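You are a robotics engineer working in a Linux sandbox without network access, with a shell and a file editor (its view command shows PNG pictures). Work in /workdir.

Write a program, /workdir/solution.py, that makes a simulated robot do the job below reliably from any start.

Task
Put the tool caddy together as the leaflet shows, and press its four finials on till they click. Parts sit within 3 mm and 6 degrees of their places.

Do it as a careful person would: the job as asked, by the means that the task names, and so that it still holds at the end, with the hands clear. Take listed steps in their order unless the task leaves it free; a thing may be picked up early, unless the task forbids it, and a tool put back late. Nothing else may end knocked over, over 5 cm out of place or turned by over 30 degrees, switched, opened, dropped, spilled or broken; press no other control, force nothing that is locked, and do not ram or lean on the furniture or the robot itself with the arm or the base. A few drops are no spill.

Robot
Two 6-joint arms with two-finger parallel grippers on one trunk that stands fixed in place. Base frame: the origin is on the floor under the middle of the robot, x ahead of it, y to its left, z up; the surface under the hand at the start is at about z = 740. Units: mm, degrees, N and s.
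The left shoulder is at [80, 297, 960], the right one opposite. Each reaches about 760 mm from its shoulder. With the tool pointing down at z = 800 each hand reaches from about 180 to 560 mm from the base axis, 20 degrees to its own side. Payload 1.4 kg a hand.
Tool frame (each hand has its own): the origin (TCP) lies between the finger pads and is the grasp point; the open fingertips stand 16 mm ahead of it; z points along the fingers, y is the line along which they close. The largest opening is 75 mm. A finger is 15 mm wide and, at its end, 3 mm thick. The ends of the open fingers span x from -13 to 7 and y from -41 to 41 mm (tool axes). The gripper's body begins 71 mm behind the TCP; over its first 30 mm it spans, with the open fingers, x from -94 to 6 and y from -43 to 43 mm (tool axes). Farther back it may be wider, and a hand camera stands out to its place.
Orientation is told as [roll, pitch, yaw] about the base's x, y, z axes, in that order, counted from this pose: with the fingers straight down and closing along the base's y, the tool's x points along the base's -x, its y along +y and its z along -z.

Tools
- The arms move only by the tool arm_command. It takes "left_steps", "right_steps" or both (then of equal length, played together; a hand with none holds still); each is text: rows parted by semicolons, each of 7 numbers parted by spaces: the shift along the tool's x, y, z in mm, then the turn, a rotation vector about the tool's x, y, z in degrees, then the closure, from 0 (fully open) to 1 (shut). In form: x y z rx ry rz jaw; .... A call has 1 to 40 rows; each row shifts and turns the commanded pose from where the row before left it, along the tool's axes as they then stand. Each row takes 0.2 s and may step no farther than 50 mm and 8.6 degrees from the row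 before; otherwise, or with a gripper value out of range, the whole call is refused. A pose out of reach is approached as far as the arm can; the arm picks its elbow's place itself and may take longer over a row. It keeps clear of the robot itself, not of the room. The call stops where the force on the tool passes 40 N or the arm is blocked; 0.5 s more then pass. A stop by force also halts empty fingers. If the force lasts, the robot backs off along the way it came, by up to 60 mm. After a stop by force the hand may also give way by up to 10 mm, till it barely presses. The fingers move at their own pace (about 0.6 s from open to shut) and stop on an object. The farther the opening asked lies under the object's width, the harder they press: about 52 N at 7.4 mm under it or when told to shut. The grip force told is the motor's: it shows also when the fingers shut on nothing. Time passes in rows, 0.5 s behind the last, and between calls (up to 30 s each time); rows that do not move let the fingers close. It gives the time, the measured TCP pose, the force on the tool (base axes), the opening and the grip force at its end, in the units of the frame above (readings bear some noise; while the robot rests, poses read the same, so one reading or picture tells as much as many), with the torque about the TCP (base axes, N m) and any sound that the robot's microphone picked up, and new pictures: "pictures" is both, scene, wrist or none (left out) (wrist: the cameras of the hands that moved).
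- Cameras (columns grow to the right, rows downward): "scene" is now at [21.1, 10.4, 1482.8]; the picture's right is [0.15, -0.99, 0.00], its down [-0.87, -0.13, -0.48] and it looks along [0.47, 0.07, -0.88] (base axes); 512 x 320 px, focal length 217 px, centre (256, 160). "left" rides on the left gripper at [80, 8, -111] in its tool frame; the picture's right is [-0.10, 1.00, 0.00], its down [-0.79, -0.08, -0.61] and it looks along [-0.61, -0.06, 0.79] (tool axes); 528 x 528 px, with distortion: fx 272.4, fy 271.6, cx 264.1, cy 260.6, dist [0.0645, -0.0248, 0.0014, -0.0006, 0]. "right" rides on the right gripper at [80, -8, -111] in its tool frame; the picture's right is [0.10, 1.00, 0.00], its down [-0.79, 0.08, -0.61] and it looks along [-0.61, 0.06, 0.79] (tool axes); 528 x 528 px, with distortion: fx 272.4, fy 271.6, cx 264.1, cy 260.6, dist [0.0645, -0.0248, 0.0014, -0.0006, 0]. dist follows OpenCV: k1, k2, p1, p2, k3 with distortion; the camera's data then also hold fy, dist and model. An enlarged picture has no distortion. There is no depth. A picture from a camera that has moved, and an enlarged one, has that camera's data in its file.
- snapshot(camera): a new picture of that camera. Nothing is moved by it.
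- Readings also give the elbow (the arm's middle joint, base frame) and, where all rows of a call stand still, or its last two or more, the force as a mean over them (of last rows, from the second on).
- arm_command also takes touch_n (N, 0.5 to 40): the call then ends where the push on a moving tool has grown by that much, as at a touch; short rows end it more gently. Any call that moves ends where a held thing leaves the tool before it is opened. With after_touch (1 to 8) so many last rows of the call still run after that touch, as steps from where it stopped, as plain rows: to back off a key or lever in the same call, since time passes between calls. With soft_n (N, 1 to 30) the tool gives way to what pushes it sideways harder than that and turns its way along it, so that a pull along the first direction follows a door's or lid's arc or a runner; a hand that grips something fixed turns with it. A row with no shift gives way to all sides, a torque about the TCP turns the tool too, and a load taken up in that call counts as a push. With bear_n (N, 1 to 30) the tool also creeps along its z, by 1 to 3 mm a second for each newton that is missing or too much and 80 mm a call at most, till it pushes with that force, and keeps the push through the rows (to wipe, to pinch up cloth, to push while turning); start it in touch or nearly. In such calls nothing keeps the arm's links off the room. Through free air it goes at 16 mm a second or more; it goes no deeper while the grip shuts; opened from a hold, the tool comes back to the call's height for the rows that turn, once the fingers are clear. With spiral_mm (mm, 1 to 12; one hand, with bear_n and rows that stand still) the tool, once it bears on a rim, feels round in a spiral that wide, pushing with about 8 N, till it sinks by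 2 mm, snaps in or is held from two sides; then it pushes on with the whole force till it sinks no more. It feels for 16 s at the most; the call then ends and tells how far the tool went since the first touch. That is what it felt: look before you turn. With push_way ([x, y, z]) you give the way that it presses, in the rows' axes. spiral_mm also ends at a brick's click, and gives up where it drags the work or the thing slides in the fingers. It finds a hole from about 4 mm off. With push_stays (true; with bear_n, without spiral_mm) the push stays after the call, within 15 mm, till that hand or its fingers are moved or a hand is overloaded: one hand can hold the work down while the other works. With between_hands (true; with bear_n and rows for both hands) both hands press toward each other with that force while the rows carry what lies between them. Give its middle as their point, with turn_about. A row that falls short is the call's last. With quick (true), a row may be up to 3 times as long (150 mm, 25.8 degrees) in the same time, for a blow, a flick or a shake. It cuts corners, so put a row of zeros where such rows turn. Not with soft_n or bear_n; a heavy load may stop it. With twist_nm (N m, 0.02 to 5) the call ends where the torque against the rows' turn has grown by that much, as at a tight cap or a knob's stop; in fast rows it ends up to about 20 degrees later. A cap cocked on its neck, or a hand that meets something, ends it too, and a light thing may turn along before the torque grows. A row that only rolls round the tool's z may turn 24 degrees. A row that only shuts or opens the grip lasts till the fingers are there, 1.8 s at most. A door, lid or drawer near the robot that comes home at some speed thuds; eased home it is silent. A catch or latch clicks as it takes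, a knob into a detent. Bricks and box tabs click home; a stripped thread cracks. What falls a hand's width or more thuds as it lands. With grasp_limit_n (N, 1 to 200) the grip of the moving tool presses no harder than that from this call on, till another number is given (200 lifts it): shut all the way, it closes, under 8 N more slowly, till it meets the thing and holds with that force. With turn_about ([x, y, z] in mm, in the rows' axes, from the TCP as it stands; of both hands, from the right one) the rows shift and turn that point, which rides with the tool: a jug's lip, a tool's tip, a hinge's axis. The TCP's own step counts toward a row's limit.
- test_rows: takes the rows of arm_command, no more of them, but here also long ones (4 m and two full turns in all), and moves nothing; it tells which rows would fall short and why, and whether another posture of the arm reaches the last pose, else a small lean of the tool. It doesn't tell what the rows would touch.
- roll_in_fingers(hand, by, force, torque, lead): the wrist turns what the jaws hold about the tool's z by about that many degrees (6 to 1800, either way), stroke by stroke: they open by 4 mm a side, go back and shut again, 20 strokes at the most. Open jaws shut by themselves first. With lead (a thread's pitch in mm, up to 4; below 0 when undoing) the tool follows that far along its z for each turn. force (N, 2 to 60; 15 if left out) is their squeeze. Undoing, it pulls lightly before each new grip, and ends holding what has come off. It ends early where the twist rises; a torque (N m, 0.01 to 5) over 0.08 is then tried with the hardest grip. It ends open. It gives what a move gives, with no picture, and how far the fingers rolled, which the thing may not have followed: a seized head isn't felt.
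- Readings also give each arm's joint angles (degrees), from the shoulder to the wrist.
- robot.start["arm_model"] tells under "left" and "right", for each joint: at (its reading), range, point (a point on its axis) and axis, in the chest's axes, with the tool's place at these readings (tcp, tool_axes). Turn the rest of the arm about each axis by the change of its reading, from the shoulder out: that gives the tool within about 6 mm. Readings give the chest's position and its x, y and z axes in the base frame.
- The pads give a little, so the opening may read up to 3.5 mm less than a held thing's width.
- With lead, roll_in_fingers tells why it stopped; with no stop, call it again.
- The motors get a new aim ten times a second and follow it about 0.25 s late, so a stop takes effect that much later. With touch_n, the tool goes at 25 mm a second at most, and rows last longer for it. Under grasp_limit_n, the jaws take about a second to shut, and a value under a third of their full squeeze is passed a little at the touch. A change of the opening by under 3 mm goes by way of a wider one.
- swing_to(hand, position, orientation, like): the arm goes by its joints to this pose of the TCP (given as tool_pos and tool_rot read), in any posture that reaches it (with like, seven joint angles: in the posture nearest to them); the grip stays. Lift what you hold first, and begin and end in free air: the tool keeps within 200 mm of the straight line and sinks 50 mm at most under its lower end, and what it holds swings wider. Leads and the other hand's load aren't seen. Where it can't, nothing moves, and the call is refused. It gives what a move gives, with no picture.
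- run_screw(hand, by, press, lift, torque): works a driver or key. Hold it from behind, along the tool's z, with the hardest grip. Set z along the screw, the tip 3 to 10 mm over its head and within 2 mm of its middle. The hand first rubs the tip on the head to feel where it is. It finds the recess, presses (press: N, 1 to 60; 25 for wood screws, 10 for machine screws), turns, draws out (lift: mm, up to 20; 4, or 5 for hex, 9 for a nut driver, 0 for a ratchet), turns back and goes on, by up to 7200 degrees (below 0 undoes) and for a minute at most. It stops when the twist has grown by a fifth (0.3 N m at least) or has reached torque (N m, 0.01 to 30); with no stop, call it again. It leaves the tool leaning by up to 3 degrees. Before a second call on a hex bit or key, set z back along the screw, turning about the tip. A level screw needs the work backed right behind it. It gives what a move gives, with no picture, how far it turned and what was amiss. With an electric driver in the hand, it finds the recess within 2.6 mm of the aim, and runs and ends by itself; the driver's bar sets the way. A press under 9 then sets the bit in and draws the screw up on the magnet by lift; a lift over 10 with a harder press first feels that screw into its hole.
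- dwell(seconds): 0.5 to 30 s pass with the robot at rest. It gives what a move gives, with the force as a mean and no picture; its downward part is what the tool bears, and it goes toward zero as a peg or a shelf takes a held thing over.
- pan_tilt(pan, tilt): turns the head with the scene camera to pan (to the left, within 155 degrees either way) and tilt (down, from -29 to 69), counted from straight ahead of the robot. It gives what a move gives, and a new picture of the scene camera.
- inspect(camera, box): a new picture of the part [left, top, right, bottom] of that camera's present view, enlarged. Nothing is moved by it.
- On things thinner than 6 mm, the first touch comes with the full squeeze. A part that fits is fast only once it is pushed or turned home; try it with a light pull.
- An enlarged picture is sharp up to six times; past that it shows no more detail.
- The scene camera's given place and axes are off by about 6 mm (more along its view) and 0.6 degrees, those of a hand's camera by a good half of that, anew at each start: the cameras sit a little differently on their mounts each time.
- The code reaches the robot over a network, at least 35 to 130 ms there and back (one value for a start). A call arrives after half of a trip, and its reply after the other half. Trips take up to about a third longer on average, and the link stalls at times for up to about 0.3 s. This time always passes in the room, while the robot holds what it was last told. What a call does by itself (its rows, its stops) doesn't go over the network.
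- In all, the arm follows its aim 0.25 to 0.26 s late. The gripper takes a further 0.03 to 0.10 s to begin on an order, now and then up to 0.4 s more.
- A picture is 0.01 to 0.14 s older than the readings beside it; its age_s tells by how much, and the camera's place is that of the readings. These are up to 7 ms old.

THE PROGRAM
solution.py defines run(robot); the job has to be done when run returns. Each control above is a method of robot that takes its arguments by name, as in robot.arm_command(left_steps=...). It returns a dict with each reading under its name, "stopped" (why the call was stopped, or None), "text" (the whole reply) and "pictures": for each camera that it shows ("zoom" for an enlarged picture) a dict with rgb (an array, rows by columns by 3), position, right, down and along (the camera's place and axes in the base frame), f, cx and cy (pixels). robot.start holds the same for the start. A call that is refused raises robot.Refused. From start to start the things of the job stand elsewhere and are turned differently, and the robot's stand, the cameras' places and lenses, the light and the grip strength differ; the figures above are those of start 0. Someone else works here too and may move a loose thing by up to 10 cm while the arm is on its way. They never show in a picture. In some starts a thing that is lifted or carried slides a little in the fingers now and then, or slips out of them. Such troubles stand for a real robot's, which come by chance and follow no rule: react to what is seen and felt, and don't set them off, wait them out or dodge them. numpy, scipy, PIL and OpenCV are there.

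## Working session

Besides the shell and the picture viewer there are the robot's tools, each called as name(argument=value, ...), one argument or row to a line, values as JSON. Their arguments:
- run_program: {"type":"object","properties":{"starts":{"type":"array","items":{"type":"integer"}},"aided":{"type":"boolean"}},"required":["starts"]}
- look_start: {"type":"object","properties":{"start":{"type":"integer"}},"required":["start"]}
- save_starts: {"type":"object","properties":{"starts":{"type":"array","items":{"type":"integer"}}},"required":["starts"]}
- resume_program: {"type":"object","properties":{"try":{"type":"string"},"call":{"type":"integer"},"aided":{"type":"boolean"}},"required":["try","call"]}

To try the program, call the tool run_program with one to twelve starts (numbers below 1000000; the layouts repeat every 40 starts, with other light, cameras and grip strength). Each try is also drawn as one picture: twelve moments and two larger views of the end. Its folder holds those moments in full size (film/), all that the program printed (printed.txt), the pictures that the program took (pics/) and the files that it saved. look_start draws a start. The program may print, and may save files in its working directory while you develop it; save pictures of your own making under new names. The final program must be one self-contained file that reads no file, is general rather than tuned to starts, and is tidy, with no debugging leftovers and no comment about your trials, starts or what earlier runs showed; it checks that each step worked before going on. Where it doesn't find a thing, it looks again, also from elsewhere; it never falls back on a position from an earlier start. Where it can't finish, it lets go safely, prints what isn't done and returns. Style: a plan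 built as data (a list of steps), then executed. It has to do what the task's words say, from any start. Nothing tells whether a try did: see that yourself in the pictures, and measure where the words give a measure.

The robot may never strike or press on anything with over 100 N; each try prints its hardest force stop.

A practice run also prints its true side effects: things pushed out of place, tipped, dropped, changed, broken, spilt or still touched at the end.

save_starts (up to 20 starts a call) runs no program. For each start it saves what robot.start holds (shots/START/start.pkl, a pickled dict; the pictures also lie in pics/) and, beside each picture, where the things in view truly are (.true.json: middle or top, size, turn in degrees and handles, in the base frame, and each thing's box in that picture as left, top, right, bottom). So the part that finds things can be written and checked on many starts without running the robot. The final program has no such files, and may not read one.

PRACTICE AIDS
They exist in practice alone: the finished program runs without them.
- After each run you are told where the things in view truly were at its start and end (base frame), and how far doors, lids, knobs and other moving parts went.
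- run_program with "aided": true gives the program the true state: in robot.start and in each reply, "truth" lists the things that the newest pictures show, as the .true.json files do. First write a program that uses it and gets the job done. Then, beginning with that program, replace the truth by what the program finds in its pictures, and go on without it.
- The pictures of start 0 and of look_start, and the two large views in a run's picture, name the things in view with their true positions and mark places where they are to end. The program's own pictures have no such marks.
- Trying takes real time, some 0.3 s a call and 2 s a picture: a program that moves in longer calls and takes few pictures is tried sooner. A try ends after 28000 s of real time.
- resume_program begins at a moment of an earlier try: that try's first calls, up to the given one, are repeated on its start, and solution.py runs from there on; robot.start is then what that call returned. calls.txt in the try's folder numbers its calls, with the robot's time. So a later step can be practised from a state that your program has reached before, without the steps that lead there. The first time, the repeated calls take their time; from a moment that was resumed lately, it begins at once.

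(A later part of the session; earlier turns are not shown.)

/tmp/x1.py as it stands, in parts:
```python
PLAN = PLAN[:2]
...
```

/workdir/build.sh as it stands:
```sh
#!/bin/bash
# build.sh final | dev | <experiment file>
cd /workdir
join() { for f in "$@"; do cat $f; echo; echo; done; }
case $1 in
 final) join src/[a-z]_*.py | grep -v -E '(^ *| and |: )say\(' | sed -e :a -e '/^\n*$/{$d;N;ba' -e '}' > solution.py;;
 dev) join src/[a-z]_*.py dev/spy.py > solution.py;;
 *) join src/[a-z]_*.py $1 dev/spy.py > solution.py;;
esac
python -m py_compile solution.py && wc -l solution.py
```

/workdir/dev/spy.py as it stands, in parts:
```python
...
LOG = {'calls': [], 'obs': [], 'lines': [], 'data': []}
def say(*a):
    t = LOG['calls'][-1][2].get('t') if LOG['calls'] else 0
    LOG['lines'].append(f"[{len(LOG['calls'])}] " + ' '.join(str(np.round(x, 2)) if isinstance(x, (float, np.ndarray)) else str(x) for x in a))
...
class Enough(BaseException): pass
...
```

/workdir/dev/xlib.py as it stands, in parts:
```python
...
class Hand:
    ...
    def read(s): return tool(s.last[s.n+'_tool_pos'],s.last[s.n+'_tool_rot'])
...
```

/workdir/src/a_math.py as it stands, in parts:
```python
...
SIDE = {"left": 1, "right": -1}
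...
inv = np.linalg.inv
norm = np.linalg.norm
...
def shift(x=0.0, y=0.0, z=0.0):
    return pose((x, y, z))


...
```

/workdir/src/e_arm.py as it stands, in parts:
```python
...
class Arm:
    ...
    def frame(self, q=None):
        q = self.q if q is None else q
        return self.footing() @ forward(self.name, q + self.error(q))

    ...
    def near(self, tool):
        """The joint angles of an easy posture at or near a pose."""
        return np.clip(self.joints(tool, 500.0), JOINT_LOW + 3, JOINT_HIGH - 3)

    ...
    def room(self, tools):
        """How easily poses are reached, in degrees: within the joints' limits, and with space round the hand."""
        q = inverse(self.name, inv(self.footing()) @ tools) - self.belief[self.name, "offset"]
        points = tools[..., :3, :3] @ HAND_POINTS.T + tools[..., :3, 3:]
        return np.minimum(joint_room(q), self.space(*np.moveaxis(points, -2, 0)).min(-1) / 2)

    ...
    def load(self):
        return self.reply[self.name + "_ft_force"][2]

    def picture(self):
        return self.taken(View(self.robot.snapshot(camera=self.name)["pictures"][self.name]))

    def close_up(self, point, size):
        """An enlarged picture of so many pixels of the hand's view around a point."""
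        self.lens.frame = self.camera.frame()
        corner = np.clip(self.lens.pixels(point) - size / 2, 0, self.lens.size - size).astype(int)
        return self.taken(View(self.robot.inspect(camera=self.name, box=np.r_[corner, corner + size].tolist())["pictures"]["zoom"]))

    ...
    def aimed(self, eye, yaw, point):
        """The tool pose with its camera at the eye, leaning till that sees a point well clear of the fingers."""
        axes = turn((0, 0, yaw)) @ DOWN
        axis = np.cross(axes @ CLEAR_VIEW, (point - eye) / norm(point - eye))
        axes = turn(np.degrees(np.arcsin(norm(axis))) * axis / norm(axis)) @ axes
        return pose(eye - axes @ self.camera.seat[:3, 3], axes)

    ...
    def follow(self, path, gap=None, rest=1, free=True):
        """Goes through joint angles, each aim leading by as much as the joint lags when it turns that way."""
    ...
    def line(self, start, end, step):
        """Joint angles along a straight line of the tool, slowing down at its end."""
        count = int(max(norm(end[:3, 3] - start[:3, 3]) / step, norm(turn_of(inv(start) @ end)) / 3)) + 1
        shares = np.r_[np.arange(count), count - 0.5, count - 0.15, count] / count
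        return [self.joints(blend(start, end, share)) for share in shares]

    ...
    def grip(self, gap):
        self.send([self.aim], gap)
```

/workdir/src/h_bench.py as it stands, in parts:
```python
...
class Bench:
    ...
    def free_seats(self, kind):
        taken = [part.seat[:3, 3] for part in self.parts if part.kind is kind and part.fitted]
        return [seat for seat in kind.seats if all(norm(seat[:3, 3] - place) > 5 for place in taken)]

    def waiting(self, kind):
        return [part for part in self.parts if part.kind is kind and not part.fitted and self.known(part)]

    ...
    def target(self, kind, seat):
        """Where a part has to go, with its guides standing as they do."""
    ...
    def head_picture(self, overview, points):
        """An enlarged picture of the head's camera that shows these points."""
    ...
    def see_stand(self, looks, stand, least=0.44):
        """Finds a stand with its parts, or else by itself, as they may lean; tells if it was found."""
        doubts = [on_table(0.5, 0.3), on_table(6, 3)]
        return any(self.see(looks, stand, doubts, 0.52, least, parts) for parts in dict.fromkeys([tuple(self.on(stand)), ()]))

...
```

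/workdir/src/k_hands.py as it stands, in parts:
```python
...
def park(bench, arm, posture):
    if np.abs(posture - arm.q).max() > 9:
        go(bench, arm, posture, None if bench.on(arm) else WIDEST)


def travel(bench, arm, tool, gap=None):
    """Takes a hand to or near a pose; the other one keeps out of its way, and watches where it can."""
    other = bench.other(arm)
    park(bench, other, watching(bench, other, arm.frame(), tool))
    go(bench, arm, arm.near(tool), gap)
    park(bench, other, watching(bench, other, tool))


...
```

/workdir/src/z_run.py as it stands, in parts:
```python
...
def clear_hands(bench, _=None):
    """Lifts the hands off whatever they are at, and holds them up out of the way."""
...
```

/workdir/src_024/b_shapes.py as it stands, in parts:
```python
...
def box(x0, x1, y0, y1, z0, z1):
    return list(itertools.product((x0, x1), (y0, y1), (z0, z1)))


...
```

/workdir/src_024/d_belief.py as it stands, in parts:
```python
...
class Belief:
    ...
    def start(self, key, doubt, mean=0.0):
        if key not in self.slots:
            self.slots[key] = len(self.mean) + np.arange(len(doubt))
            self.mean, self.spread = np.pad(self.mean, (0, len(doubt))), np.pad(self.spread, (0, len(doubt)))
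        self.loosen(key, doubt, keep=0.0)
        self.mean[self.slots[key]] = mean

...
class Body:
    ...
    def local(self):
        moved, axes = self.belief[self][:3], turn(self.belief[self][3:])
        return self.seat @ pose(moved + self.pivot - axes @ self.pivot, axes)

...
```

View /workdir/runs/028_start98/film.png

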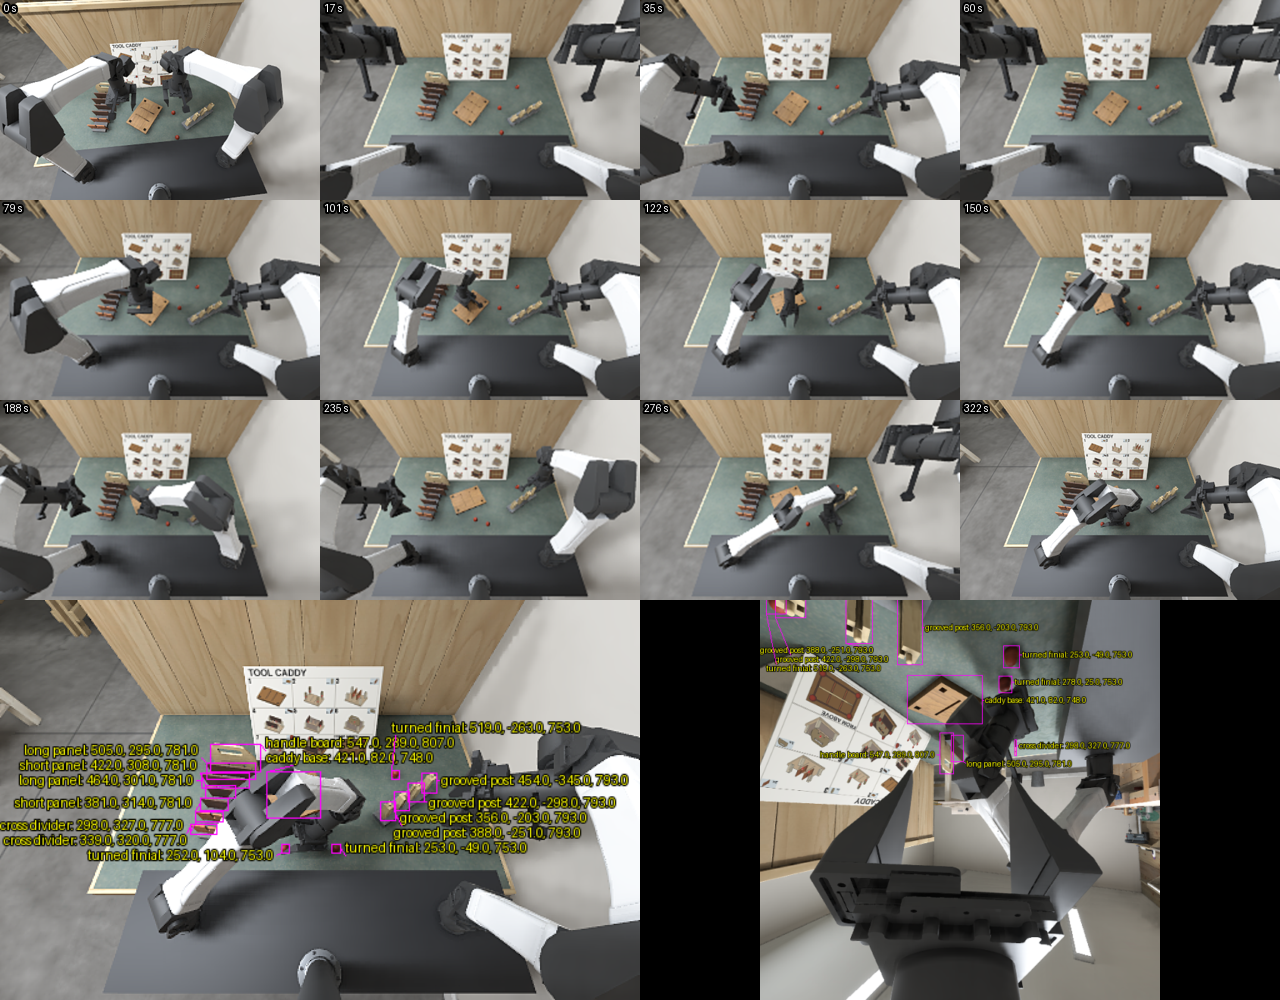

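```bash
cd /workdir && cp -r src src_028 && python - <<'E'
import pickle
T={}
for s in range(20):
    st=pickle.load(open(f'shots/{s}/start.pkl','rb'));T[s]=[round(x) for x in st['left_tool_pos']+st['right_tool_pos']]
open('/tmp/table.txt','w').write(repr(T))
print(T)
E
cat > /tmp/x2.py <<'E'
import pickle, os
MOST_STOCKS = 9
WHICH = @TABLE@
# per start: parts (kind name, ordinal) to let fall, and where
SCRIPTS = {0: 'p1 p2r d1 l1r', 1: 'p2 p4 d1r s1r', 5: 'p3 d1 h1r', 7: 'p4 d1 d2', 11: 'd1 d2 l1', 9: 'd2 l1 l2', 12: 'd2 l1', 13: 'l1 l2 s1',
           14: 'l2 s1 f1', 16: 's1 s2 f1 f2', 17: 'h1 f1 f2 f3', 19: 'h1 f1 f2 f3'}
STATE = dict(counts={}, script=[], rs=np.random.default_rng(1), n=0)
def dump(bench, tag, extra):
    class P(pickle.Pickler):
        def persistent_id(self, o):
            if isinstance(o, Spy): return 'robot'
            if isinstance(o, Kind): return 'kind:' + o.name
            if isinstance(o, type) and globals().get(o.__name__) is o and o.__name__ != 'Rotation': return 'class:' + o.__name__
    for arm in bench.arms: arm.reply = {k: v for k, v in arm.reply.items() if k != 'pictures'}
    P(open(tag + '.pkl', 'wb')).dump((bench, extra))
class Dropped(Exception): pass
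def sample(bench, arm, part, tag):
    last = part.frame()
    arm.grip(0)
    bench.parts.remove(part)
    walls = bench.walls
    clear_hands(bench)
    point = np.r_[last[:2, 3], 775]
    views = {'head': bench.head_picture(bench.overview, point + np.array(box(-150, 150, -190, 190, 0, 0)))}
    bench.see_stand({bench.head: [views['head']]}, bench.base)
    for each in bench.arms:
        side = SIDE[each.name]
        options = np.array(list(itertools.product((160, 200, 240, 280), (480, 400, 320, 240), (1030, 1080, 1130), (40, 60, 80))))
        tools = np.array([each.aimed(np.array([x, side * y, z]), -side * yaw, point) for x, y, z, yaw in options])
        best = np.argmax(np.minimum(each.room(tools), 6) + options @ (0, -0.015, 0.01, -0.005))
        park(bench, each, each.near(tools[best]))
    for each in bench.arms:
        views[each.name + '_wide'] = each.picture()
        bench.see_stand({each.camera: [views[each.name + '_wide']]}, bench.base)
        views[each.name] = each.close_up(point, 240)
        bench.see_stand({each.camera: [views[each.name]]}, bench.base)
    for v in views.values(): v._strength = {}
    truth = LOG['calls'][-1][2].get('truth')
    dump(bench, tag, dict(views=views, last=last, part=part, truth=truth))
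    say('SAMPLE', tag, last[:3, 3])
_insert = insert
def insert(bench, arm, part, seat):
    key = part.name[0]
    STATE['counts'][key] = STATE['counts'].get(key, 0) + 1
    tag = key + str(STATE['counts'][key])
    if tag in STATE['script'] or tag + 'r' in STATE['script']:
        rs = STATE['rs']
        if tag in STATE['script']:
            goal = bench.target(part.kind, seat) @ shift(z=part.kind.entry + 45) @ inv(part.local())
            travel(bench, arm, shift(*rs.normal(size=2) * 14, 12) @ goal)
        else:
            goal = shift(*rs.normal(size=2) * 14, 15) @ arm.frame()
            tag += 'r'
        with contextlib.suppress(Trouble):
            arm.follow(arm.line(arm.frame(), goal, 6), gap=min(part.kind.grip.width + 14, 75), free=False)
        sample(bench, arm, part, tag)
        STATE['script'].remove(tag)
        if not STATE['script']: raise Enough()
        raise Dropped()
    _insert(bench, arm, part, seat)
_fit_all = fit_all
def fit_all2(bench, kind):
    while bench.waiting(kind) and bench.free_seats(kind):
        try: _fit_all(bench, kind)
        except Dropped: pass
        except Trouble as t:
            if 'not to be seen' not in str(t): raise
_choose_job = choose_job
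for step in PLAN:
    if step.action is _fit_all: step.action, step.tries = fit_all2, 2
def search_finials(bench, wanted): pass
_run0 = run
def run(robot):
    here = np.array(list(robot.start['left_tool_pos']) + list(robot.start['right_tool_pos']))
    s = min(WHICH, key=lambda k: norm(here - WHICH[k]))
    STATE['script'], STATE['rs'] = SCRIPTS[s].split(), np.random.default_rng(s)
    print(os.getcwd(), s)
    _run0(robot)
E
python - <<'E'
s=open('/tmp/x2.py').read().replace('@TABLE@',open('/tmp/table.txt').read());open('/tmp/x2.py','w').write(s)
E
./build.sh /tmp/x2.py
```

```text
{0: [300, 260, 976, 261, -70, 996], 1: [340, 197, 956, 282, -426, 952], 2: [294, 560, 958, 322, -84, 957], 3: [278, 438, 954, 338, -203, 957], 4: [310, 120, 958, 311, -116, 958], 5: [261, 299, 1027, 305, -382, 954], 6: [318, 234, 956, 316, -103, 957], 7: [319, 106, 956, 303, -134, 1004], 8: [300, 150, 1005, 323, -92, 957], 9: [375, 234, 957, 264, -57, 957], 10: [251, 100, 1017, 310, -117, 958], 11: [283, 568, 959, 315, -103, 977], 12: [307, 126, 957, 248, -477, 980], 13: [306, 126, 957, 291, -160, 989], 14: [237, 492, 1014, 321, -83, 958], 15: [308, 122, 957, 304, -130, 980], 16: [344, 196, 957, 271, -450, 954], 17: [300, 150, 999, 319, -88, 958], 18: [306, 132, 957, 314, -109, 988], 19: [355, 170, 958, 398, -300, 955]}
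2119 solution.py
```

run_program(
  starts=[0,1,5,7,9,11,12,13,14,16,17,19],
  aided=true,
)

```text
start 0: the program ran to its end; ended at 498 s after 244 calls; force stops 0; side effects: none; picture: runs/029_start0/film.png
truly, at the start (base frame, mm): caddy base middle [406.0, 79.0, 748.0], turned -66.0 degrees; grooved post middle [449.0, -109.0, 793.0], turned -102.0 degrees; grooved post middle [437.0, -165.0, 793.0], turned 168.0 degrees; grooved post middle [424.0, -222.0, 793.0], turned -12.0 degrees; grooved post middle [412.0, -279.0, 793.0], turned -102.0 degrees; cross divider middle [285.0, 377.0, 777.0], turned -101.0 degrees; short panel middle [367.0, 361.0, 781.0], turned -101.0 degrees; long panel middle [450.0, 346.0, 781.0], turned -101.0 degrees; cross divider middle [326.0, 369.0, 777.0], turned -101.0 degrees; short panel middle [409.0, 354.0, 781.0], turned -101.0 degrees; long panel middle [491.0, 338.0, 781.0], turned -101.0 degrees; handle board middle [533.0, 331.0, 807.0], turned -101.0 degrees; turned finial middle [561.0, 34.0, 753.0], turned -20.0 degrees; turned finial middle [245.0, 214.0, 753.0], turned -156.0 degrees; turned finial middle [251.0, -160.0, 753.0], turned 30.0 degrees; turned finial middle [249.0, -79.0, 753.0], turned -6.0 degrees
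truly, at the end (base frame, mm): caddy base middle [407.0, 79.0, 748.0], turned -66.0 degrees; grooved post middle [324.0, 132.0, 789.0], turned -66.0 degrees; grooved post middle [393.0, -19.0, 789.0], turned 24.0 degrees; grooved post middle [448.0, 3.0, 767.0], turned -70.0 degrees; grooved post middle [411.0, -279.0, 793.0], turned -101.0 degrees; cross divider middle [419.0, 35.0, 770.0], turned -161.0 degrees; short panel middle [367.0, 361.0, 781.0], turned -101.0 degrees; long panel middle [470.0, 341.0, 784.0], turned -101.0 degrees; cross divider middle [396.0, 105.0, 780.0], turned -156.0 degrees; short panel middle [409.0, 354.0, 781.0], turned -101.0 degrees; long panel middle [494.0, 338.0, 781.0], turned -101.0 degrees; handle board middle [533.0, 331.0, 807.0], turned -100.0 degrees; turned finial middle [561.0, 34.0, 753.0], turned -20.0 degrees; turned finial middle [245.0, 214.0, 753.0], turned -156.0 degrees; turned finial middle [251.0, -160.0, 753.0], turned 30.0 degrees; turned finial middle [249.0, -79.0, 753.0], turned -6.0 degrees
/workdir/runs/029_start0 0
ENOUGH
real 890 s, calls 244

start 1: the program ran to its end; ended at 654 s after 330 calls; force stops 1, the hardest at 41 N; side effects: none; picture: runs/029_start1/film.png
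truly, at the start (base frame, mm): caddy base middle [424.0, 135.0, 748.0], turned 151.0 degrees; grooved post middle [487.0, -73.0, 793.0], turned -84.0 degrees; grooved post middle [493.0, -131.0, 793.0], turned -174.0 degrees; grooved post middle [500.0, -188.0, 793.0], turned 6.0 degrees; grooved post middle [506.0, -246.0, 793.0], turned -84.0 degrees; cross divider middle [361.0, 388.0, 777.0], turned -95.0 degrees; short panel middle [445.0, 380.0, 781.0], turned -95.0 degrees; long panel middle [528.0, 372.0, 781.0], turned -95.0 degrees; cross divider middle [403.0, 384.0, 777.0], turned -95.0 degrees; short panel middle [486.0, 376.0, 781.0], turned -95.0 degrees; long panel middle [570.0, 368.0, 781.0], turned -95.0 degrees; handle board middle [612.0, 364.0, 807.0], turned -95.0 degrees; turned finial middle [422.0, -11.0, 753.0], turned -106.0 degrees; turned finial middle [576.0, -121.0, 753.0], turned 26.0 degrees; turned finial middle [357.0, -78.0, 753.0], turned -110.0 degrees; turned finial middle [622.0, -287.0, 753.0], turned -58.0 degrees
truly, at the end (base frame, mm): caddy base middle [343.0, 104.0, 748.0], turned 147.0 degrees; grooved post middle [244.0, 104.0, 789.0], turned -33.0 degrees; grooved post middle [441.0, 78.0, 803.0], turned 158.0 degrees; grooved post middle [384.0, 15.0, 789.0], turned 57.0 degrees; grooved post middle [199.0, 142.0, 756.0], turned 84.0 degrees; cross divider middle [376.0, 384.0, 777.0], turned -95.0 degrees; short panel middle [458.0, 379.0, 781.0], turned -95.0 degrees; long panel middle [540.0, 371.0, 781.0], turned -95.0 degrees; cross divider middle [319.0, 119.0, 780.0], turned -123.0 degrees; short panel middle [499.0, 375.0, 781.0], turned -95.0 degrees; long panel middle [582.0, 367.0, 781.0], turned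 -95.0 degrees; handle board middle [624.0, 363.0, 807.0], turned -95.0 degrees; turned finial middle [262.0, -34.0, 753.0], turned -81.0 degrees; turned finial middle [576.0, -121.0, 753.0], turned 26.0 degrees; turned finial middle [357.0, -78.0, 753.0], turned -110.0 degrees; turned finial middle [622.0, -287.0, 753.0], turned -58.0 degrees
/workdir/runs/029_start1 1
Trouble in the step 'slide the two long panels between the posts': the left arm was stopped (stopped in row 5 (left hand): the force on the tool passed its limit at 41 N (the readings are from after the stop); the commanded pose is now the measured one).
Trouble in the step 'slide the two long panels between the posts': the fingers did not get round the panel rack.
Not done: slide the two long panels between the posts; slide the two short panels between the posts; set the handle board into the dividers; press the four finials on; put the racks back; take the hands away
real 1072 s, calls 330

start 5: the program ran to its end; ended at 1432 s after 752 calls; force stops 0; side effects: none; picture: runs/029_start5/film.png
truly, at the start (base frame, mm): caddy base middle [331.0, 149.0, 748.0], turned -173.0 degrees; grooved post middle [378.0, -87.0, 793.0], turned -77.0 degrees; grooved post middle [391.0, -143.0, 793.0], turned -167.0 degrees; grooved post middle [404.0, -200.0, 793.0], turned 13.0 degrees; grooved post middle [417.0, -256.0, 793.0], turned -77.0 degrees; cross divider middle [274.0, 423.0, 777.0], turned -96.0 degrees; short panel middle [357.0, 414.0, 781.0], turned -96.0 degrees; long panel middle [440.0, 405.0, 781.0], turned -96.0 degrees; cross divider middle [315.0, 418.0, 777.0], turned -96.0 degrees; short panel middle [399.0, 409.0, 781.0], turned -96.0 degrees; long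 panel middle [482.0, 400.0, 781.0], turned -96.0 degrees; handle board middle [524.0, 395.0, 807.0], turned -96.0 degrees; turned finial middle [384.0, 23.0, 753.0], turned 40.0 degrees; turned finial middle [481.0, 27.0, 753.0], turned -132.0 degrees; turned finial middle [456.0, -319.0, 753.0], turned 180.0 degrees; turned finial middle [311.0, -7.0, 753.0], turned -134.0 degrees
truly, at the end (base frame, mm): caddy base middle [330.0, 149.0, 748.0], turned -173.0 degrees; grooved post middle [242.0, 193.0, 789.0], turned -83.0 degrees; grooved post middle [467.0, 186.0, 751.0], turned 26.0 degrees; grooved post middle [419.0, 106.0, 789.0], turned 97.0 degrees; grooved post middle [254.0, 88.0, 789.0], turned 7.0 degrees; cross divider middle [327.0, 133.0, 759.0], turned 97.0 degrees; short panel middle [355.0, 414.0, 781.0], turned -96.0 degrees; long panel middle [324.0, 203.0, 791.0], turned -173.0 degrees; cross divider middle [365.0, 154.0, 779.0], turned 97.0 degrees; short panel middle [397.0, 409.0, 781.0], turned -96.0 degrees; long panel middle [278.0, -125.0, 785.0], turned 179.0 degrees; handle board middle [522.0, 396.0, 807.0], turned -96.0 degrees; turned finial middle [384.0, 23.0, 753.0], turned 40.0 degrees; turned finial middle [481.0, 27.0, 753.0], turned -132.0 degrees; turned finial middle [456.0, -319.0, 753.0], turned 180.0 degrees; turned finial middle [311.0, -7.0, 753.0], turned -134.0 degrees
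/workdir/runs/029_start5 5
Trouble in the step 'slide the two long panels between the posts': the long panel does not go in.
Trouble in the step 'slide the two long panels between the posts': the long panel does not go in.
Not done: slide the two long panels between the posts; slide the two short panels between the posts; set the handle board into the dividers; press the four finials on; put the racks back; take the hands away
Trouble in the step 'set down what is held': the long panel is not where it was.
real 3241 s, calls 752

start 7: the program ran to its end; ended at 403 s after 189 calls; force stops 0; side effects: none; picture: runs/029_start7/film.png
truly, at the start (base frame, mm): caddy base middle [358.0, 35.0, 748.0], turned -18.0 degrees; grooved post middle [438.0, -243.0, 793.0], turned -111.0 degrees; grooved post middle [417.0, -297.0, 793.0], turned 159.0 degrees; grooved post middle [396.0, -351.0, 793.0], turned -21.0 degrees; grooved post middle [375.0, -405.0, 793.0], turned -111.0 degrees; cross divider middle [362.0, 305.0, 777.0], turned -99.0 degrees; short panel middle [445.0, 292.0, 781.0], turned -99.0 degrees; long panel middle [528.0, 280.0, 781.0], turned -99.0 degrees; cross divider middle [404.0, 299.0, 777.0], turned -99.0 degrees; short panel middle [487.0, 286.0, 781.0], turned -99.0 degrees; long panel middle [570.0, 274.0, 781.0], turned -99.0 degrees; handle board middle [611.0, 267.0, 807.0], turned -99.0 degrees; turned finial middle [447.0, -165.0, 753.0], turned -78.0 degrees; turned finial middle [348.0, -101.0, 753.0], turned -20.0 degrees; turned finial middle [299.0, -203.0, 753.0], turned -70.0 degrees; turned finial middle [301.0, -359.0, 753.0], turned 36.0 degrees
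truly, at the end (base frame, mm): caddy base middle [358.0, 35.0, 748.0], turned -18.0 degrees; grooved post middle [296.0, 111.0, 789.0], turned -109.0 degrees; grooved post middle [492.0, 13.0, 751.0], turned 23.0 degrees; grooved post middle [420.0, -42.0, 789.0], turned 71.0 degrees; grooved post middle [262.0, 10.0, 789.0], turned -19.0 degrees; cross divider middle [373.0, 23.0, 783.0], turned 70.0 degrees; short panel middle [445.0, 292.0, 781.0], turned -99.0 degrees; long panel middle [528.0, 280.0, 781.0], turned -99.0 degrees; cross divider middle [336.0, 56.0, 784.0], turned 72.0 degrees; short panel middle [487.0, 286.0, 781.0], turned -99.0 degrees; long panel middle [570.0, 274.0, 781.0], turned -99.0 degrees; handle board middle [611.0, 267.0, 807.0], turned -99.0 degrees; turned finial middle [447.0, -165.0, 753.0], turned -78.0 degrees; turned finial middle [348.0, -101.0, 753.0], turned -20.0 degrees; turned finial middle [299.0, -203.0, 753.0], turned -70.0 degrees; turned finial middle [301.0, -359.0, 753.0], turned 36.0 degrees
/workdir/runs/029_start7 7
ENOUGH
real 704 s, calls 189

start 9: the program ran to its end; ended at 635 s after 309 calls; force stops 0; side effects: none; picture: runs/029_start9/film.png
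truly, at the start (base frame, mm): caddy base middle [390.0, 60.0, 748.0], turned 17.0 degrees; grooved post middle [421.0, -133.0, 793.0], turned -101.0 degrees; grooved post middle [410.0, -190.0, 793.0], turned 169.0 degrees; grooved post middle [399.0, -247.0, 793.0], turned -11.0 degrees; grooved post middle [389.0, -304.0, 793.0], turned -101.0 degrees; cross divider middle [339.0, 307.0, 777.0], turned -89.0 degrees; short panel middle [423.0, 308.0, 781.0], turned -89.0 degrees; long panel middle [507.0, 309.0, 781.0], turned -89.0 degrees; cross divider middle [381.0, 308.0, 777.0], turned -89.0 degrees; short panel middle [465.0, 309.0, 781.0], turned -89.0 degrees; long panel middle [549.0, 310.0, 781.0], turned -89.0 degrees; handle board middle [591.0, 310.0, 807.0], turned -89.0 degrees; turned finial middle [444.0, 197.0, 753.0], turned 114.0 degrees; turned finial middle [231.0, 177.0, 753.0], turned -155.0 degrees; turned finial middle [542.0, 9.0, 753.0], turned -94.0 degrees; turned finial middle [285.0, -211.0, 753.0], turned -135.0 degrees
truly, at the end (base frame, mm): caddy base middle [362.0, 34.0, 748.0], turned 18.0 degrees; grooved post middle [424.0, 110.0, 789.0], turned -162.0 degrees; grooved post middle [457.0, 9.0, 789.0], turned 108.0 degrees; grooved post middle [299.0, -42.0, 789.0], turned 18.0 degrees; grooved post middle [266.0, 59.0, 789.0], turned -71.0 degrees; cross divider middle [395.0, 45.0, 779.0], turned 108.0 degrees; short panel middle [352.0, 308.0, 781.0], turned -89.0 degrees; long panel middle [409.0, -87.0, 755.0], turned 177.0 degrees; cross divider middle [314.0, 29.0, 759.0], turned 89.0 degrees; short panel middle [394.0, 308.0, 781.0], turned -89.0 degrees; long panel middle [326.0, 139.0, 743.0], turned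 -160.0 degrees; handle board middle [520.0, 309.0, 807.0], turned -89.0 degrees; turned finial middle [444.0, 197.0, 753.0], turned 114.0 degrees; turned finial middle [231.0, 177.0, 753.0], turned -155.0 degrees; turned finial middle [542.0, 9.0, 753.0], turned -94.0 degrees; turned finial middle [285.0, -211.0, 753.0], turned -135.0 degrees
/workdir/runs/029_start9 9
ENOUGH
real 1175 s, calls 309

start 11: the program ran to its end; ended at 556 s after 275 calls; force stops 0; side effects: none; picture: runs/029_start11/film.png
truly, at the start (base frame, mm): caddy base middle [339.0, 101.0, 748.0], turned -133.0 degrees; grooved post middle [413.0, -150.0, 793.0], turned -104.0 degrees; grooved post middle [399.0, -206.0, 793.0], turned 166.0 degrees; grooved post middle [385.0, -262.0, 793.0], turned -14.0 degrees; grooved post middle [371.0, -319.0, 793.0], turned -104.0 degrees; cross divider middle [371.0, 401.0, 777.0], turned -113.0 degrees; short panel middle [448.0, 368.0, 781.0], turned -113.0 degrees; long panel middle [525.0, 335.0, 781.0], turned -113.0 degrees; cross divider middle [410.0, 385.0, 777.0], turned -113.0 degrees; short panel middle [487.0, 352.0, 781.0], turned -113.0 degrees; long panel middle [564.0, 318.0, 781.0], turned -113.0 degrees; handle board middle [603.0, 302.0, 807.0], turned -113.0 degrees; turned finial middle [528.0, -96.0, 753.0], turned 67.0 degrees; turned finial middle [521.0, -267.0, 753.0], turned 84.0 degrees; turned finial middle [648.0, -297.0, 753.0], turned 158.0 degrees; turned finial middle [350.0, -59.0, 753.0], turned 156.0 degrees
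truly, at the end (base frame, mm): caddy base middle [339.0, 101.0, 748.0], turned -133.0 degrees; grooved post middle [357.0, 198.0, 789.0], turned -133.0 degrees; grooved post middle [435.0, 126.0, 789.0], turned 137.0 degrees; grooved post middle [321.0, 4.0, 789.0], turned 47.0 degrees; grooved post middle [244.0, 77.0, 789.0], turned -43.0 degrees; cross divider middle [296.0, 80.0, 759.0], turned 123.0 degrees; short panel middle [387.0, 375.0, 781.0], turned -113.0 degrees; long panel middle [390.0, 76.0, 765.0], turned -61.0 degrees; cross divider middle [383.0, 121.0, 759.0], turned 116.0 degrees; short panel middle [425.0, 358.0, 781.0], turned -113.0 degrees; long panel middle [503.0, 325.0, 781.0], turned -113.0 degrees; handle board middle [541.0, 308.0, 807.0], turned -113.0 degrees; turned finial middle [528.0, -96.0, 753.0], turned 67.0 degrees; turned finial middle [521.0, -267.0, 753.0], turned 84.0 degrees; turned finial middle [648.0, -297.0, 753.0], turned 158.0 degrees; turned finial middle [350.0, -59.0, 753.0], turned 156.0 degrees
/workdir/runs/029_start11 11
ENOUGH
real 1009 s, calls 275

start 12: the program ran to its end; ended at 509 s after 262 calls; force stops 0; side effects: none; picture: runs/029_start12/film.png
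truly, at the start (base frame, mm): caddy base middle [468.0, -19.0, 748.0], turned 152.0 degrees; grooved post middle [559.0, -215.0, 793.0], turned -112.0 degrees; grooved post middle [538.0, -269.0, 793.0], turned 158.0 degrees; grooved post middle [516.0, -323.0, 793.0], turned -22.0 degrees; grooved post middle [495.0, -377.0, 793.0], turned -112.0 degrees; cross divider middle [260.0, 276.0, 777.0], turned -72.0 degrees; short panel middle [340.0, 302.0, 781.0], turned -72.0 degrees; long panel middle [420.0, 328.0, 781.0], turned -72.0 degrees; cross divider middle [300.0, 289.0, 777.0], turned -72.0 degrees; short panel middle [380.0, 315.0, 781.0], turned -72.0 degrees; long panel middle [460.0, 341.0, 781.0], turned -72.0 degrees; handle board middle [500.0, 354.0, 807.0], turned -72.0 degrees; turned finial middle [333.0, -257.0, 753.0], turned -159.0 degrees; turned finial middle [389.0, 130.0, 753.0], turned -165.0 degrees; turned finial middle [292.0, -412.0, 753.0], turned 77.0 degrees; turned finial middle [397.0, -227.0, 753.0], turned 121.0 degrees
truly, at the end (base frame, mm): caddy base middle [379.0, -24.0, 748.0], turned -178.0 degrees; grooved post middle [297.0, -80.0, 789.0], turned 1.0 degrees; grooved post middle [460.0, 32.0, 789.0], turned -178.0 degrees; grooved post middle [464.0, -74.0, 789.0], turned 92.0 degrees; grooved post middle [294.0, 26.0, 789.0], turned -88.0 degrees; cross divider middle [414.0, -23.0, 779.0], turned -88.0 degrees; short panel middle [340.0, 302.0, 781.0], turned -72.0 degrees; long panel middle [410.0, -180.0, 743.0], turned -1.0 degrees; cross divider middle [335.0, -39.0, 759.0], turned -73.0 degrees; short panel middle [380.0, 315.0, 781.0], turned -72.0 degrees; long panel middle [460.0, 341.0, 781.0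], turned -72.0 degrees; handle board middle [500.0, 354.0, 807.0], turned -72.0 degrees; turned finial middle [333.0, -257.0, 753.0], turned -159.0 degrees; turned finial middle [389.0, 130.0, 753.0], turned -165.0 degrees; turned finial middle [292.0, -412.0, 753.0], turned 77.0 degrees; turned finial middle [397.0, -228.0, 753.0], turned 120.0 degrees
/workdir/runs/029_start12 12
ENOUGH
real 978 s, calls 262

start 13: the program ran to its end; ended at 689 s after 335 calls; force stops 0; side effects: cd side1 is still touched; picture: runs/029_start13/film.png
truly, at the start (base frame, mm): caddy base middle [479.0, 15.0, 748.0], turned -106.0 degrees; grooved post middle [508.0, -171.0, 793.0], turned -97.0 degrees; grooved post middle [501.0, -228.0, 793.0], turned 173.0 degrees; grooved post middle [493.0, -286.0, 793.0], turned -7.0 degrees; grooved post middle [486.0, -343.0, 793.0], turned -97.0 degrees; cross divider middle [325.0, 317.0, 777.0], turned -100.0 degrees; short panel middle [408.0, 302.0, 781.0], turned -100.0 degrees; long panel middle [491.0, 288.0, 781.0], turned -100.0 degrees; cross divider middle [367.0, 310.0, 777.0], turned -100.0 degrees; short panel middle [450.0, 295.0, 781.0], turned -100.0 degrees; long panel middle [532.0, 281.0, 781.0], turned -100.0 degrees; handle board middle [574.0, 274.0, 807.0], turned -100.0 degrees; turned finial middle [589.0, -309.0, 753.0], turned -151.0 degrees; turned finial middle [325.0, -36.0, 753.0], turned -85.0 degrees; turned finial middle [301.0, -270.0, 753.0], turned -103.0 degrees; turned finial middle [418.0, -203.0, 753.0], turned -161.0 degrees
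truly, at the end (base frame, mm): caddy base middle [384.0, 24.0, 748.0], turned -106.0 degrees; grooved post middle [355.0, 119.0, 789.0], turned -106.0 degrees; grooved post middle [457.0, 89.0, 789.0], turned 164.0 degrees; grooved post middle [412.0, -70.0, 789.0], turned 74.0 degrees; grooved post middle [310.0, -41.0, 789.0], turned -16.0 degrees; cross divider middle [375.0, -5.0, 780.0], turned 164.0 degrees; short panel middle [408.0, 302.0, 781.0], turned -100.0 degrees; long panel middle [397.0, 13.0, 814.0], turned 67.0 degrees; cross divider middle [393.0, 58.0, 779.0], turned 164.0 degrees; short panel middle [422.0, 136.0, 755.0], turned -173.0 degrees; long panel middle [126.0, 46.0, 143.0], turned 128.0 degrees; handle board middle [574.0, 274.0, 807.0], turned -100.0 degrees; turned finial middle [589.0, -309.0, 753.0], turned -151.0 degrees; turned finial middle [305.0, -127.0, 753.0], turned -74.0 degrees; turned finial middle [301.0, -270.0, 753.0], turned -103.0 degrees; turned finial middle [418.0, -203.0, 753.0], turned -161.0 degrees
/workdir/runs/029_start13 13
ENOUGH
real 1209 s, calls 335

start 14: the program ran to its end; ended at 1994 s after 881 calls; force stops 0; side effects: cd grip is still touched; picture: runs/029_start14/film.png
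truly, at the start (base frame, mm): caddy base middle [459.0, 66.0, 748.0], turned 171.0 degrees; grooved post middle [498.0, -151.0, 793.0], turned -85.0 degrees; grooved post middle [509.0, -267.0, 793.0], turned 5.0 degrees; grooved post middle [515.0, -325.0, 793.0], turned -85.0 degrees; cross divider middle [413.0, 342.0, 777.0], turned -110.0 degrees; short panel middle [491.0, 313.0, 781.0], turned -110.0 degrees; long panel middle [570.0, 284.0, 781.0], turned -110.0 degrees; cross divider middle [452.0, 328.0, 777.0], turned -110.0 degrees; short panel middle [531.0, 299.0, 781.0], turned -110.0 degrees; long panel middle [610.0, 269.0, 781.0], turned -110.0 degrees; handle board middle [649.0, 255.0, 807.0], turned -110.0 degrees; turned finial middle [322.0, 190.0, 753.0], turned -150.0 degrees; turned finial middle [268.0, -371.0, 753.0], turned 9.0 degrees; turned finial middle [340.0, -272.0, 753.0], turned 125.0 degrees; turned finial middle [577.0, -158.0, 753.0], turned 69.0 degrees; post rack middle [507.0, -238.0, 750.0], turned -85.0 degrees
truly, at the end (base frame, mm): caddy base middle [378.0, 39.0, 748.0], turned 172.0 degrees; grooved post middle [303.0, 104.0, 789.0], turned -98.0 degrees; grooved post middle [470.0, 79.0, 790.0], turned 172.0 degrees; grooved post middle [454.0, -26.0, 790.0], turned 82.0 degrees; grooved post middle [288.0, -2.0, 789.0], turned -8.0 degrees; cross divider middle [426.0, 31.0, 775.0], turned 82.0 degrees; short panel middle [295.0, 52.0, 791.0], turned 82.0 degrees; long panel middle [369.0, -14.0, 791.0], turned 172.0 degrees; cross divider middle [371.0, 39.0, 759.0], turned 82.0 degrees; long panel middle [503.0, 16.0, 755.0], turned 172.0 degrees; handle board middle [356.0, -127.0, 808.0], turned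 -180.0 degrees; turned finial middle [322.0, 190.0, 753.0], turned -150.0 degrees; turned finial middle [268.0, -371.0, 753.0], turned 9.0 degrees; turned finial middle [340.0, -272.0, 753.0], turned 125.0 degrees; turned finial middle [577.0, -158.0, 753.0], turned 69.0 degrees; post rack middle [505.0, -238.0, 750.0], turned -85.0 degrees
/workdir/runs/029_start14 14
Trouble in the step 'set the handle board into the dividers': the handle board does not go in.
Trouble in the step 'set the handle board into the dividers': the handle board does not go in.
Not done: set the handle board into the dividers; press the four finials on; put the racks back; take the hands away
ENOUGH
real 4737 s, calls 881

start 16: the program ran to its end; ended at 554 s after 272 calls; force stops 0; side effects: none; picture: runs/029_start16/film.png
truly, at the start (base frame, mm): caddy base middle [461.0, 59.0, 748.0], turned 93.0 degrees; grooved post middle [455.0, -133.0, 793.0], turned -59.0 degrees; grooved post middle [485.0, -183.0, 793.0], turned -149.0 degrees; grooved post middle [515.0, -232.0, 793.0], turned 31.0 degrees; grooved post middle [545.0, -282.0, 793.0], turned -59.0 degrees; cross divider middle [351.0, 392.0, 777.0], turned -119.0 degrees; short panel middle [425.0, 351.0, 781.0], turned -119.0 degrees; long panel middle [498.0, 310.0, 781.0], turned -119.0 degrees; cross divider middle [388.0, 371.0, 777.0], turned -119.0 degrees; short panel middle [461.0, 330.0, 781.0], turned -119.0 degrees; long panel middle [534.0, 289.0, 781.0], turned -119.0 degrees; handle board middle [571.0, 269.0, 807.0], turned -119.0 degrees; turned finial middle [593.0, -2.0, 753.0], turned 118.0 degrees; turned finial middle [325.0, 6.0, 753.0], turned -156.0 degrees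; turned finial middle [385.0, -420.0, 753.0], turned -50.0 degrees; turned finial middle [381.0, -357.0, 753.0], turned 17.0 degrees
truly, at the end (base frame, mm): caddy base middle [345.0, 59.0, 748.0], turned 94.0 degrees; grooved post middle [298.0, -27.0, 789.0], turned 4.0 degrees; grooved post middle [287.0, 138.0, 789.0], turned -86.0 degrees; grooved post middle [392.0, 146.0, 789.0], turned -176.0 degrees; grooved post middle [404.0, -20.0, 789.0], turned 94.0 degrees; cross divider middle [344.0, 87.0, 780.0], turned -176.0 degrees; short panel middle [422.0, 352.0, 781.0], turned -119.0 degrees; long panel middle [496.0, 311.0, 781.0], turned -119.0 degrees; cross divider middle [343.0, 30.0, 784.0], turned -176.0 degrees; short panel middle [459.0, 331.0, 781.0], turned -119.0 degrees; long panel middle [533.0, 290.0, 781.0], turned -119.0 degrees; handle board middle [570.0, 270.0, 807.0], turned -119.0 degrees; turned finial middle [593.0, -2.0, 753.0], turned 118.0 degrees; turned finial middle [330.0, -125.0, 753.0], turned -148.0 degrees; turned finial middle [385.0, -420.0, 753.0], turned -50.0 degrees; turned finial middle [381.0, -357.0, 753.0], turned 17.0 degrees
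/workdir/runs/029_start16 16
Trouble in the step 'stand the four posts in the base': the finial is not where it was.
Trouble in the step 'set the two dividers into their slots': the divider has slipped out.
Trouble in the step 'set the two dividers into their slots': the left arm was stopped (stopped in row 1 (left hand): the held thing left the tool; the commanded pose is now the measured one).
Not done: set the two dividers into their slots; slide the two long panels between the posts; slide the two short panels between the posts; set the handle board into the dividers; press the four finials on; put the racks back; take the hands away
real 976 s, calls 272

start 17: the program ran to its end; ended at 1098 s after 516 calls; force stops 0; side effects: cd finial2 on the floor; picture: runs/029_start17/film.png
truly, at the start (base frame, mm): caddy base middle [269.0, 133.0, 748.0], turned 30.0 degrees; grooved post middle [412.0, -201.0, 793.0], turned -81.0 degrees; grooved post middle [420.0, -258.0, 793.0], turned -171.0 degrees; grooved post middle [429.0, -316.0, 793.0], turned 9.0 degrees; grooved post middle [438.0, -373.0, 793.0], turned -81.0 degrees; cross divider middle [282.0, 351.0, 777.0], turned -85.0 degrees; short panel middle [366.0, 359.0, 781.0], turned -85.0 degrees; long panel middle [449.0, 366.0, 781.0], turned -85.0 degrees; cross divider middle [324.0, 355.0, 777.0], turned -85.0 degrees; short panel middle [408.0, 362.0, 781.0], turned -85.0 degrees; long panel middle [491.0, 370.0, 781.0], turned -85.0 degrees; handle board middle [533.0, 373.0, 807.0], turned -85.0 degrees; turned finial middle [332.0, -65.0, 753.0], turned 43.0 degrees; turned finial middle [244.0, -151.0, 753.0], turned 12.0 degrees; turned finial middle [519.0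, -122.0, 753.0], turned -115.0 degrees; turned finial middle [248.0, -264.0, 753.0], turned 53.0 degrees
truly, at the end (base frame, mm): caddy base middle [336.0, 70.0, 748.0], turned 29.0 degrees; grooved post middle [237.0, 76.0, 789.0], turned -61.0 degrees; grooved post middle [382.0, 157.0, 789.0], turned -150.0 degrees; grooved post middle [434.0, 65.0, 789.0], turned 119.0 degrees; grooved post middle [289.0, -17.0, 789.0], turned 29.0 degrees; cross divider middle [305.0, 54.0, 779.0], turned 119.0 degrees; short panel middle [263.0, 30.0, 791.0], turned 119.0 degrees; long panel middle [361.0, 23.0, 791.0], turned -151.0 degrees; cross divider middle [366.0, 87.0, 779.0], turned 119.0 degrees; short panel middle [409.0, 111.0, 791.0], turned 119.0 degrees; long panel middle [310.0, 117.0, 791.0], turned -151.0 degrees; handle board middle [306.0, 122.0, 830.0], turned -149.0 degrees; turned finial middle [287.0, -227.0, 751.0], turned -144.0 degrees; turned finial middle [248.0, -264.0, 753.0], turned 53.0 degrees; panel rack middle [405.0, 361.0, 750.0], turned -95.0 degrees; post rack middle [423.0, -287.0, 750.0], turned -81.0 degrees
/workdir/runs/029_start17 17
ENOUGH
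real 1990 s, calls 516

start 19: the program ran to its end; ended at 1124 s after 532 calls; force stops 0; side effects: none; picture: runs/029_start19/film.png
truly, at the start (base frame, mm): caddy base middle [281.0, 77.0, 748.0], turned -64.0 degrees; grooved post middle [382.0, -124.0, 793.0], turned -77.0 degrees; grooved post middle [395.0, -181.0, 793.0], turned -167.0 degrees; grooved post middle [407.0, -237.0, 793.0], turned 13.0 degrees; grooved post middle [420.0, -294.0, 793.0], turned -77.0 degrees; cross divider middle [176.0, 304.0, 777.0], turned -77.0 degrees; short panel middle [258.0, 323.0, 781.0], turned -77.0 degrees; long panel middle [340.0, 341.0, 781.0], turned -77.0 degrees; cross divider middle [217.0, 313.0, 777.0], turned -77.0 degrees; short panel middle [299.0, 332.0, 781.0], turned -77.0 degrees; long panel middle [381.0, 351.0, 781.0], turned -77.0 degrees; handle board middle [422.0, 360.0, 807.0], turned -77.0 degrees; turned finial middle [501.0, -172.0, 753.0], turned 179.0 degrees; turned finial middle [247.0, -231.0, 753.0], turned -179.0 degrees; turned finial middle [296.0, -134.0, 753.0], turned -149.0 degrees; turned finial middle [343.0, -387.0, 753.0], turned 17.0 degrees
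truly, at the end (base frame, mm): caddy base middle [305.0, 76.0, 748.0], turned -65.0 degrees; grooved post middle [292.0, -22.0, 789.0], turned 25.0 degrees; grooved post middle [317.0, 174.0, 789.0], turned -155.0 degrees; grooved post middle [388.0, 24.0, 789.0], turned 116.0 degrees; grooved post middle [221.0, 128.0, 789.0], turned -65.0 degrees; cross divider middle [295.0, 97.0, 780.0], turned 25.0 degrees; short panel middle [340.0, 0.0, 791.0], turned 25.0 degrees; long panel middle [256.0, 54.0, 791.0], turned -64.0 degrees; cross divider middle [320.0, 45.0, 779.0], turned 25.0 degrees; short panel middle [268.0, 151.0, 791.0], turned 25.0 degrees; long panel middle [353.0, 99.0, 791.0], turned -64.0 degrees; handle board middle [305.0, 75.0, 844.0], turned -65.0 degrees; turned finial middle [378.0, -70.0, 751.0], turned 130.0 degrees; turned finial middle [247.0, -231.0, 753.0], turned -179.0 degrees; turned finial middle [663.0, -473.0, 753.0], turned 141.0 degrees; turned finial middle [388.0, 24.0, 840.0], turned 111.0 degrees
/workdir/runs/029_start19 19
ENOUGH
real 2070 s, calls 532
```

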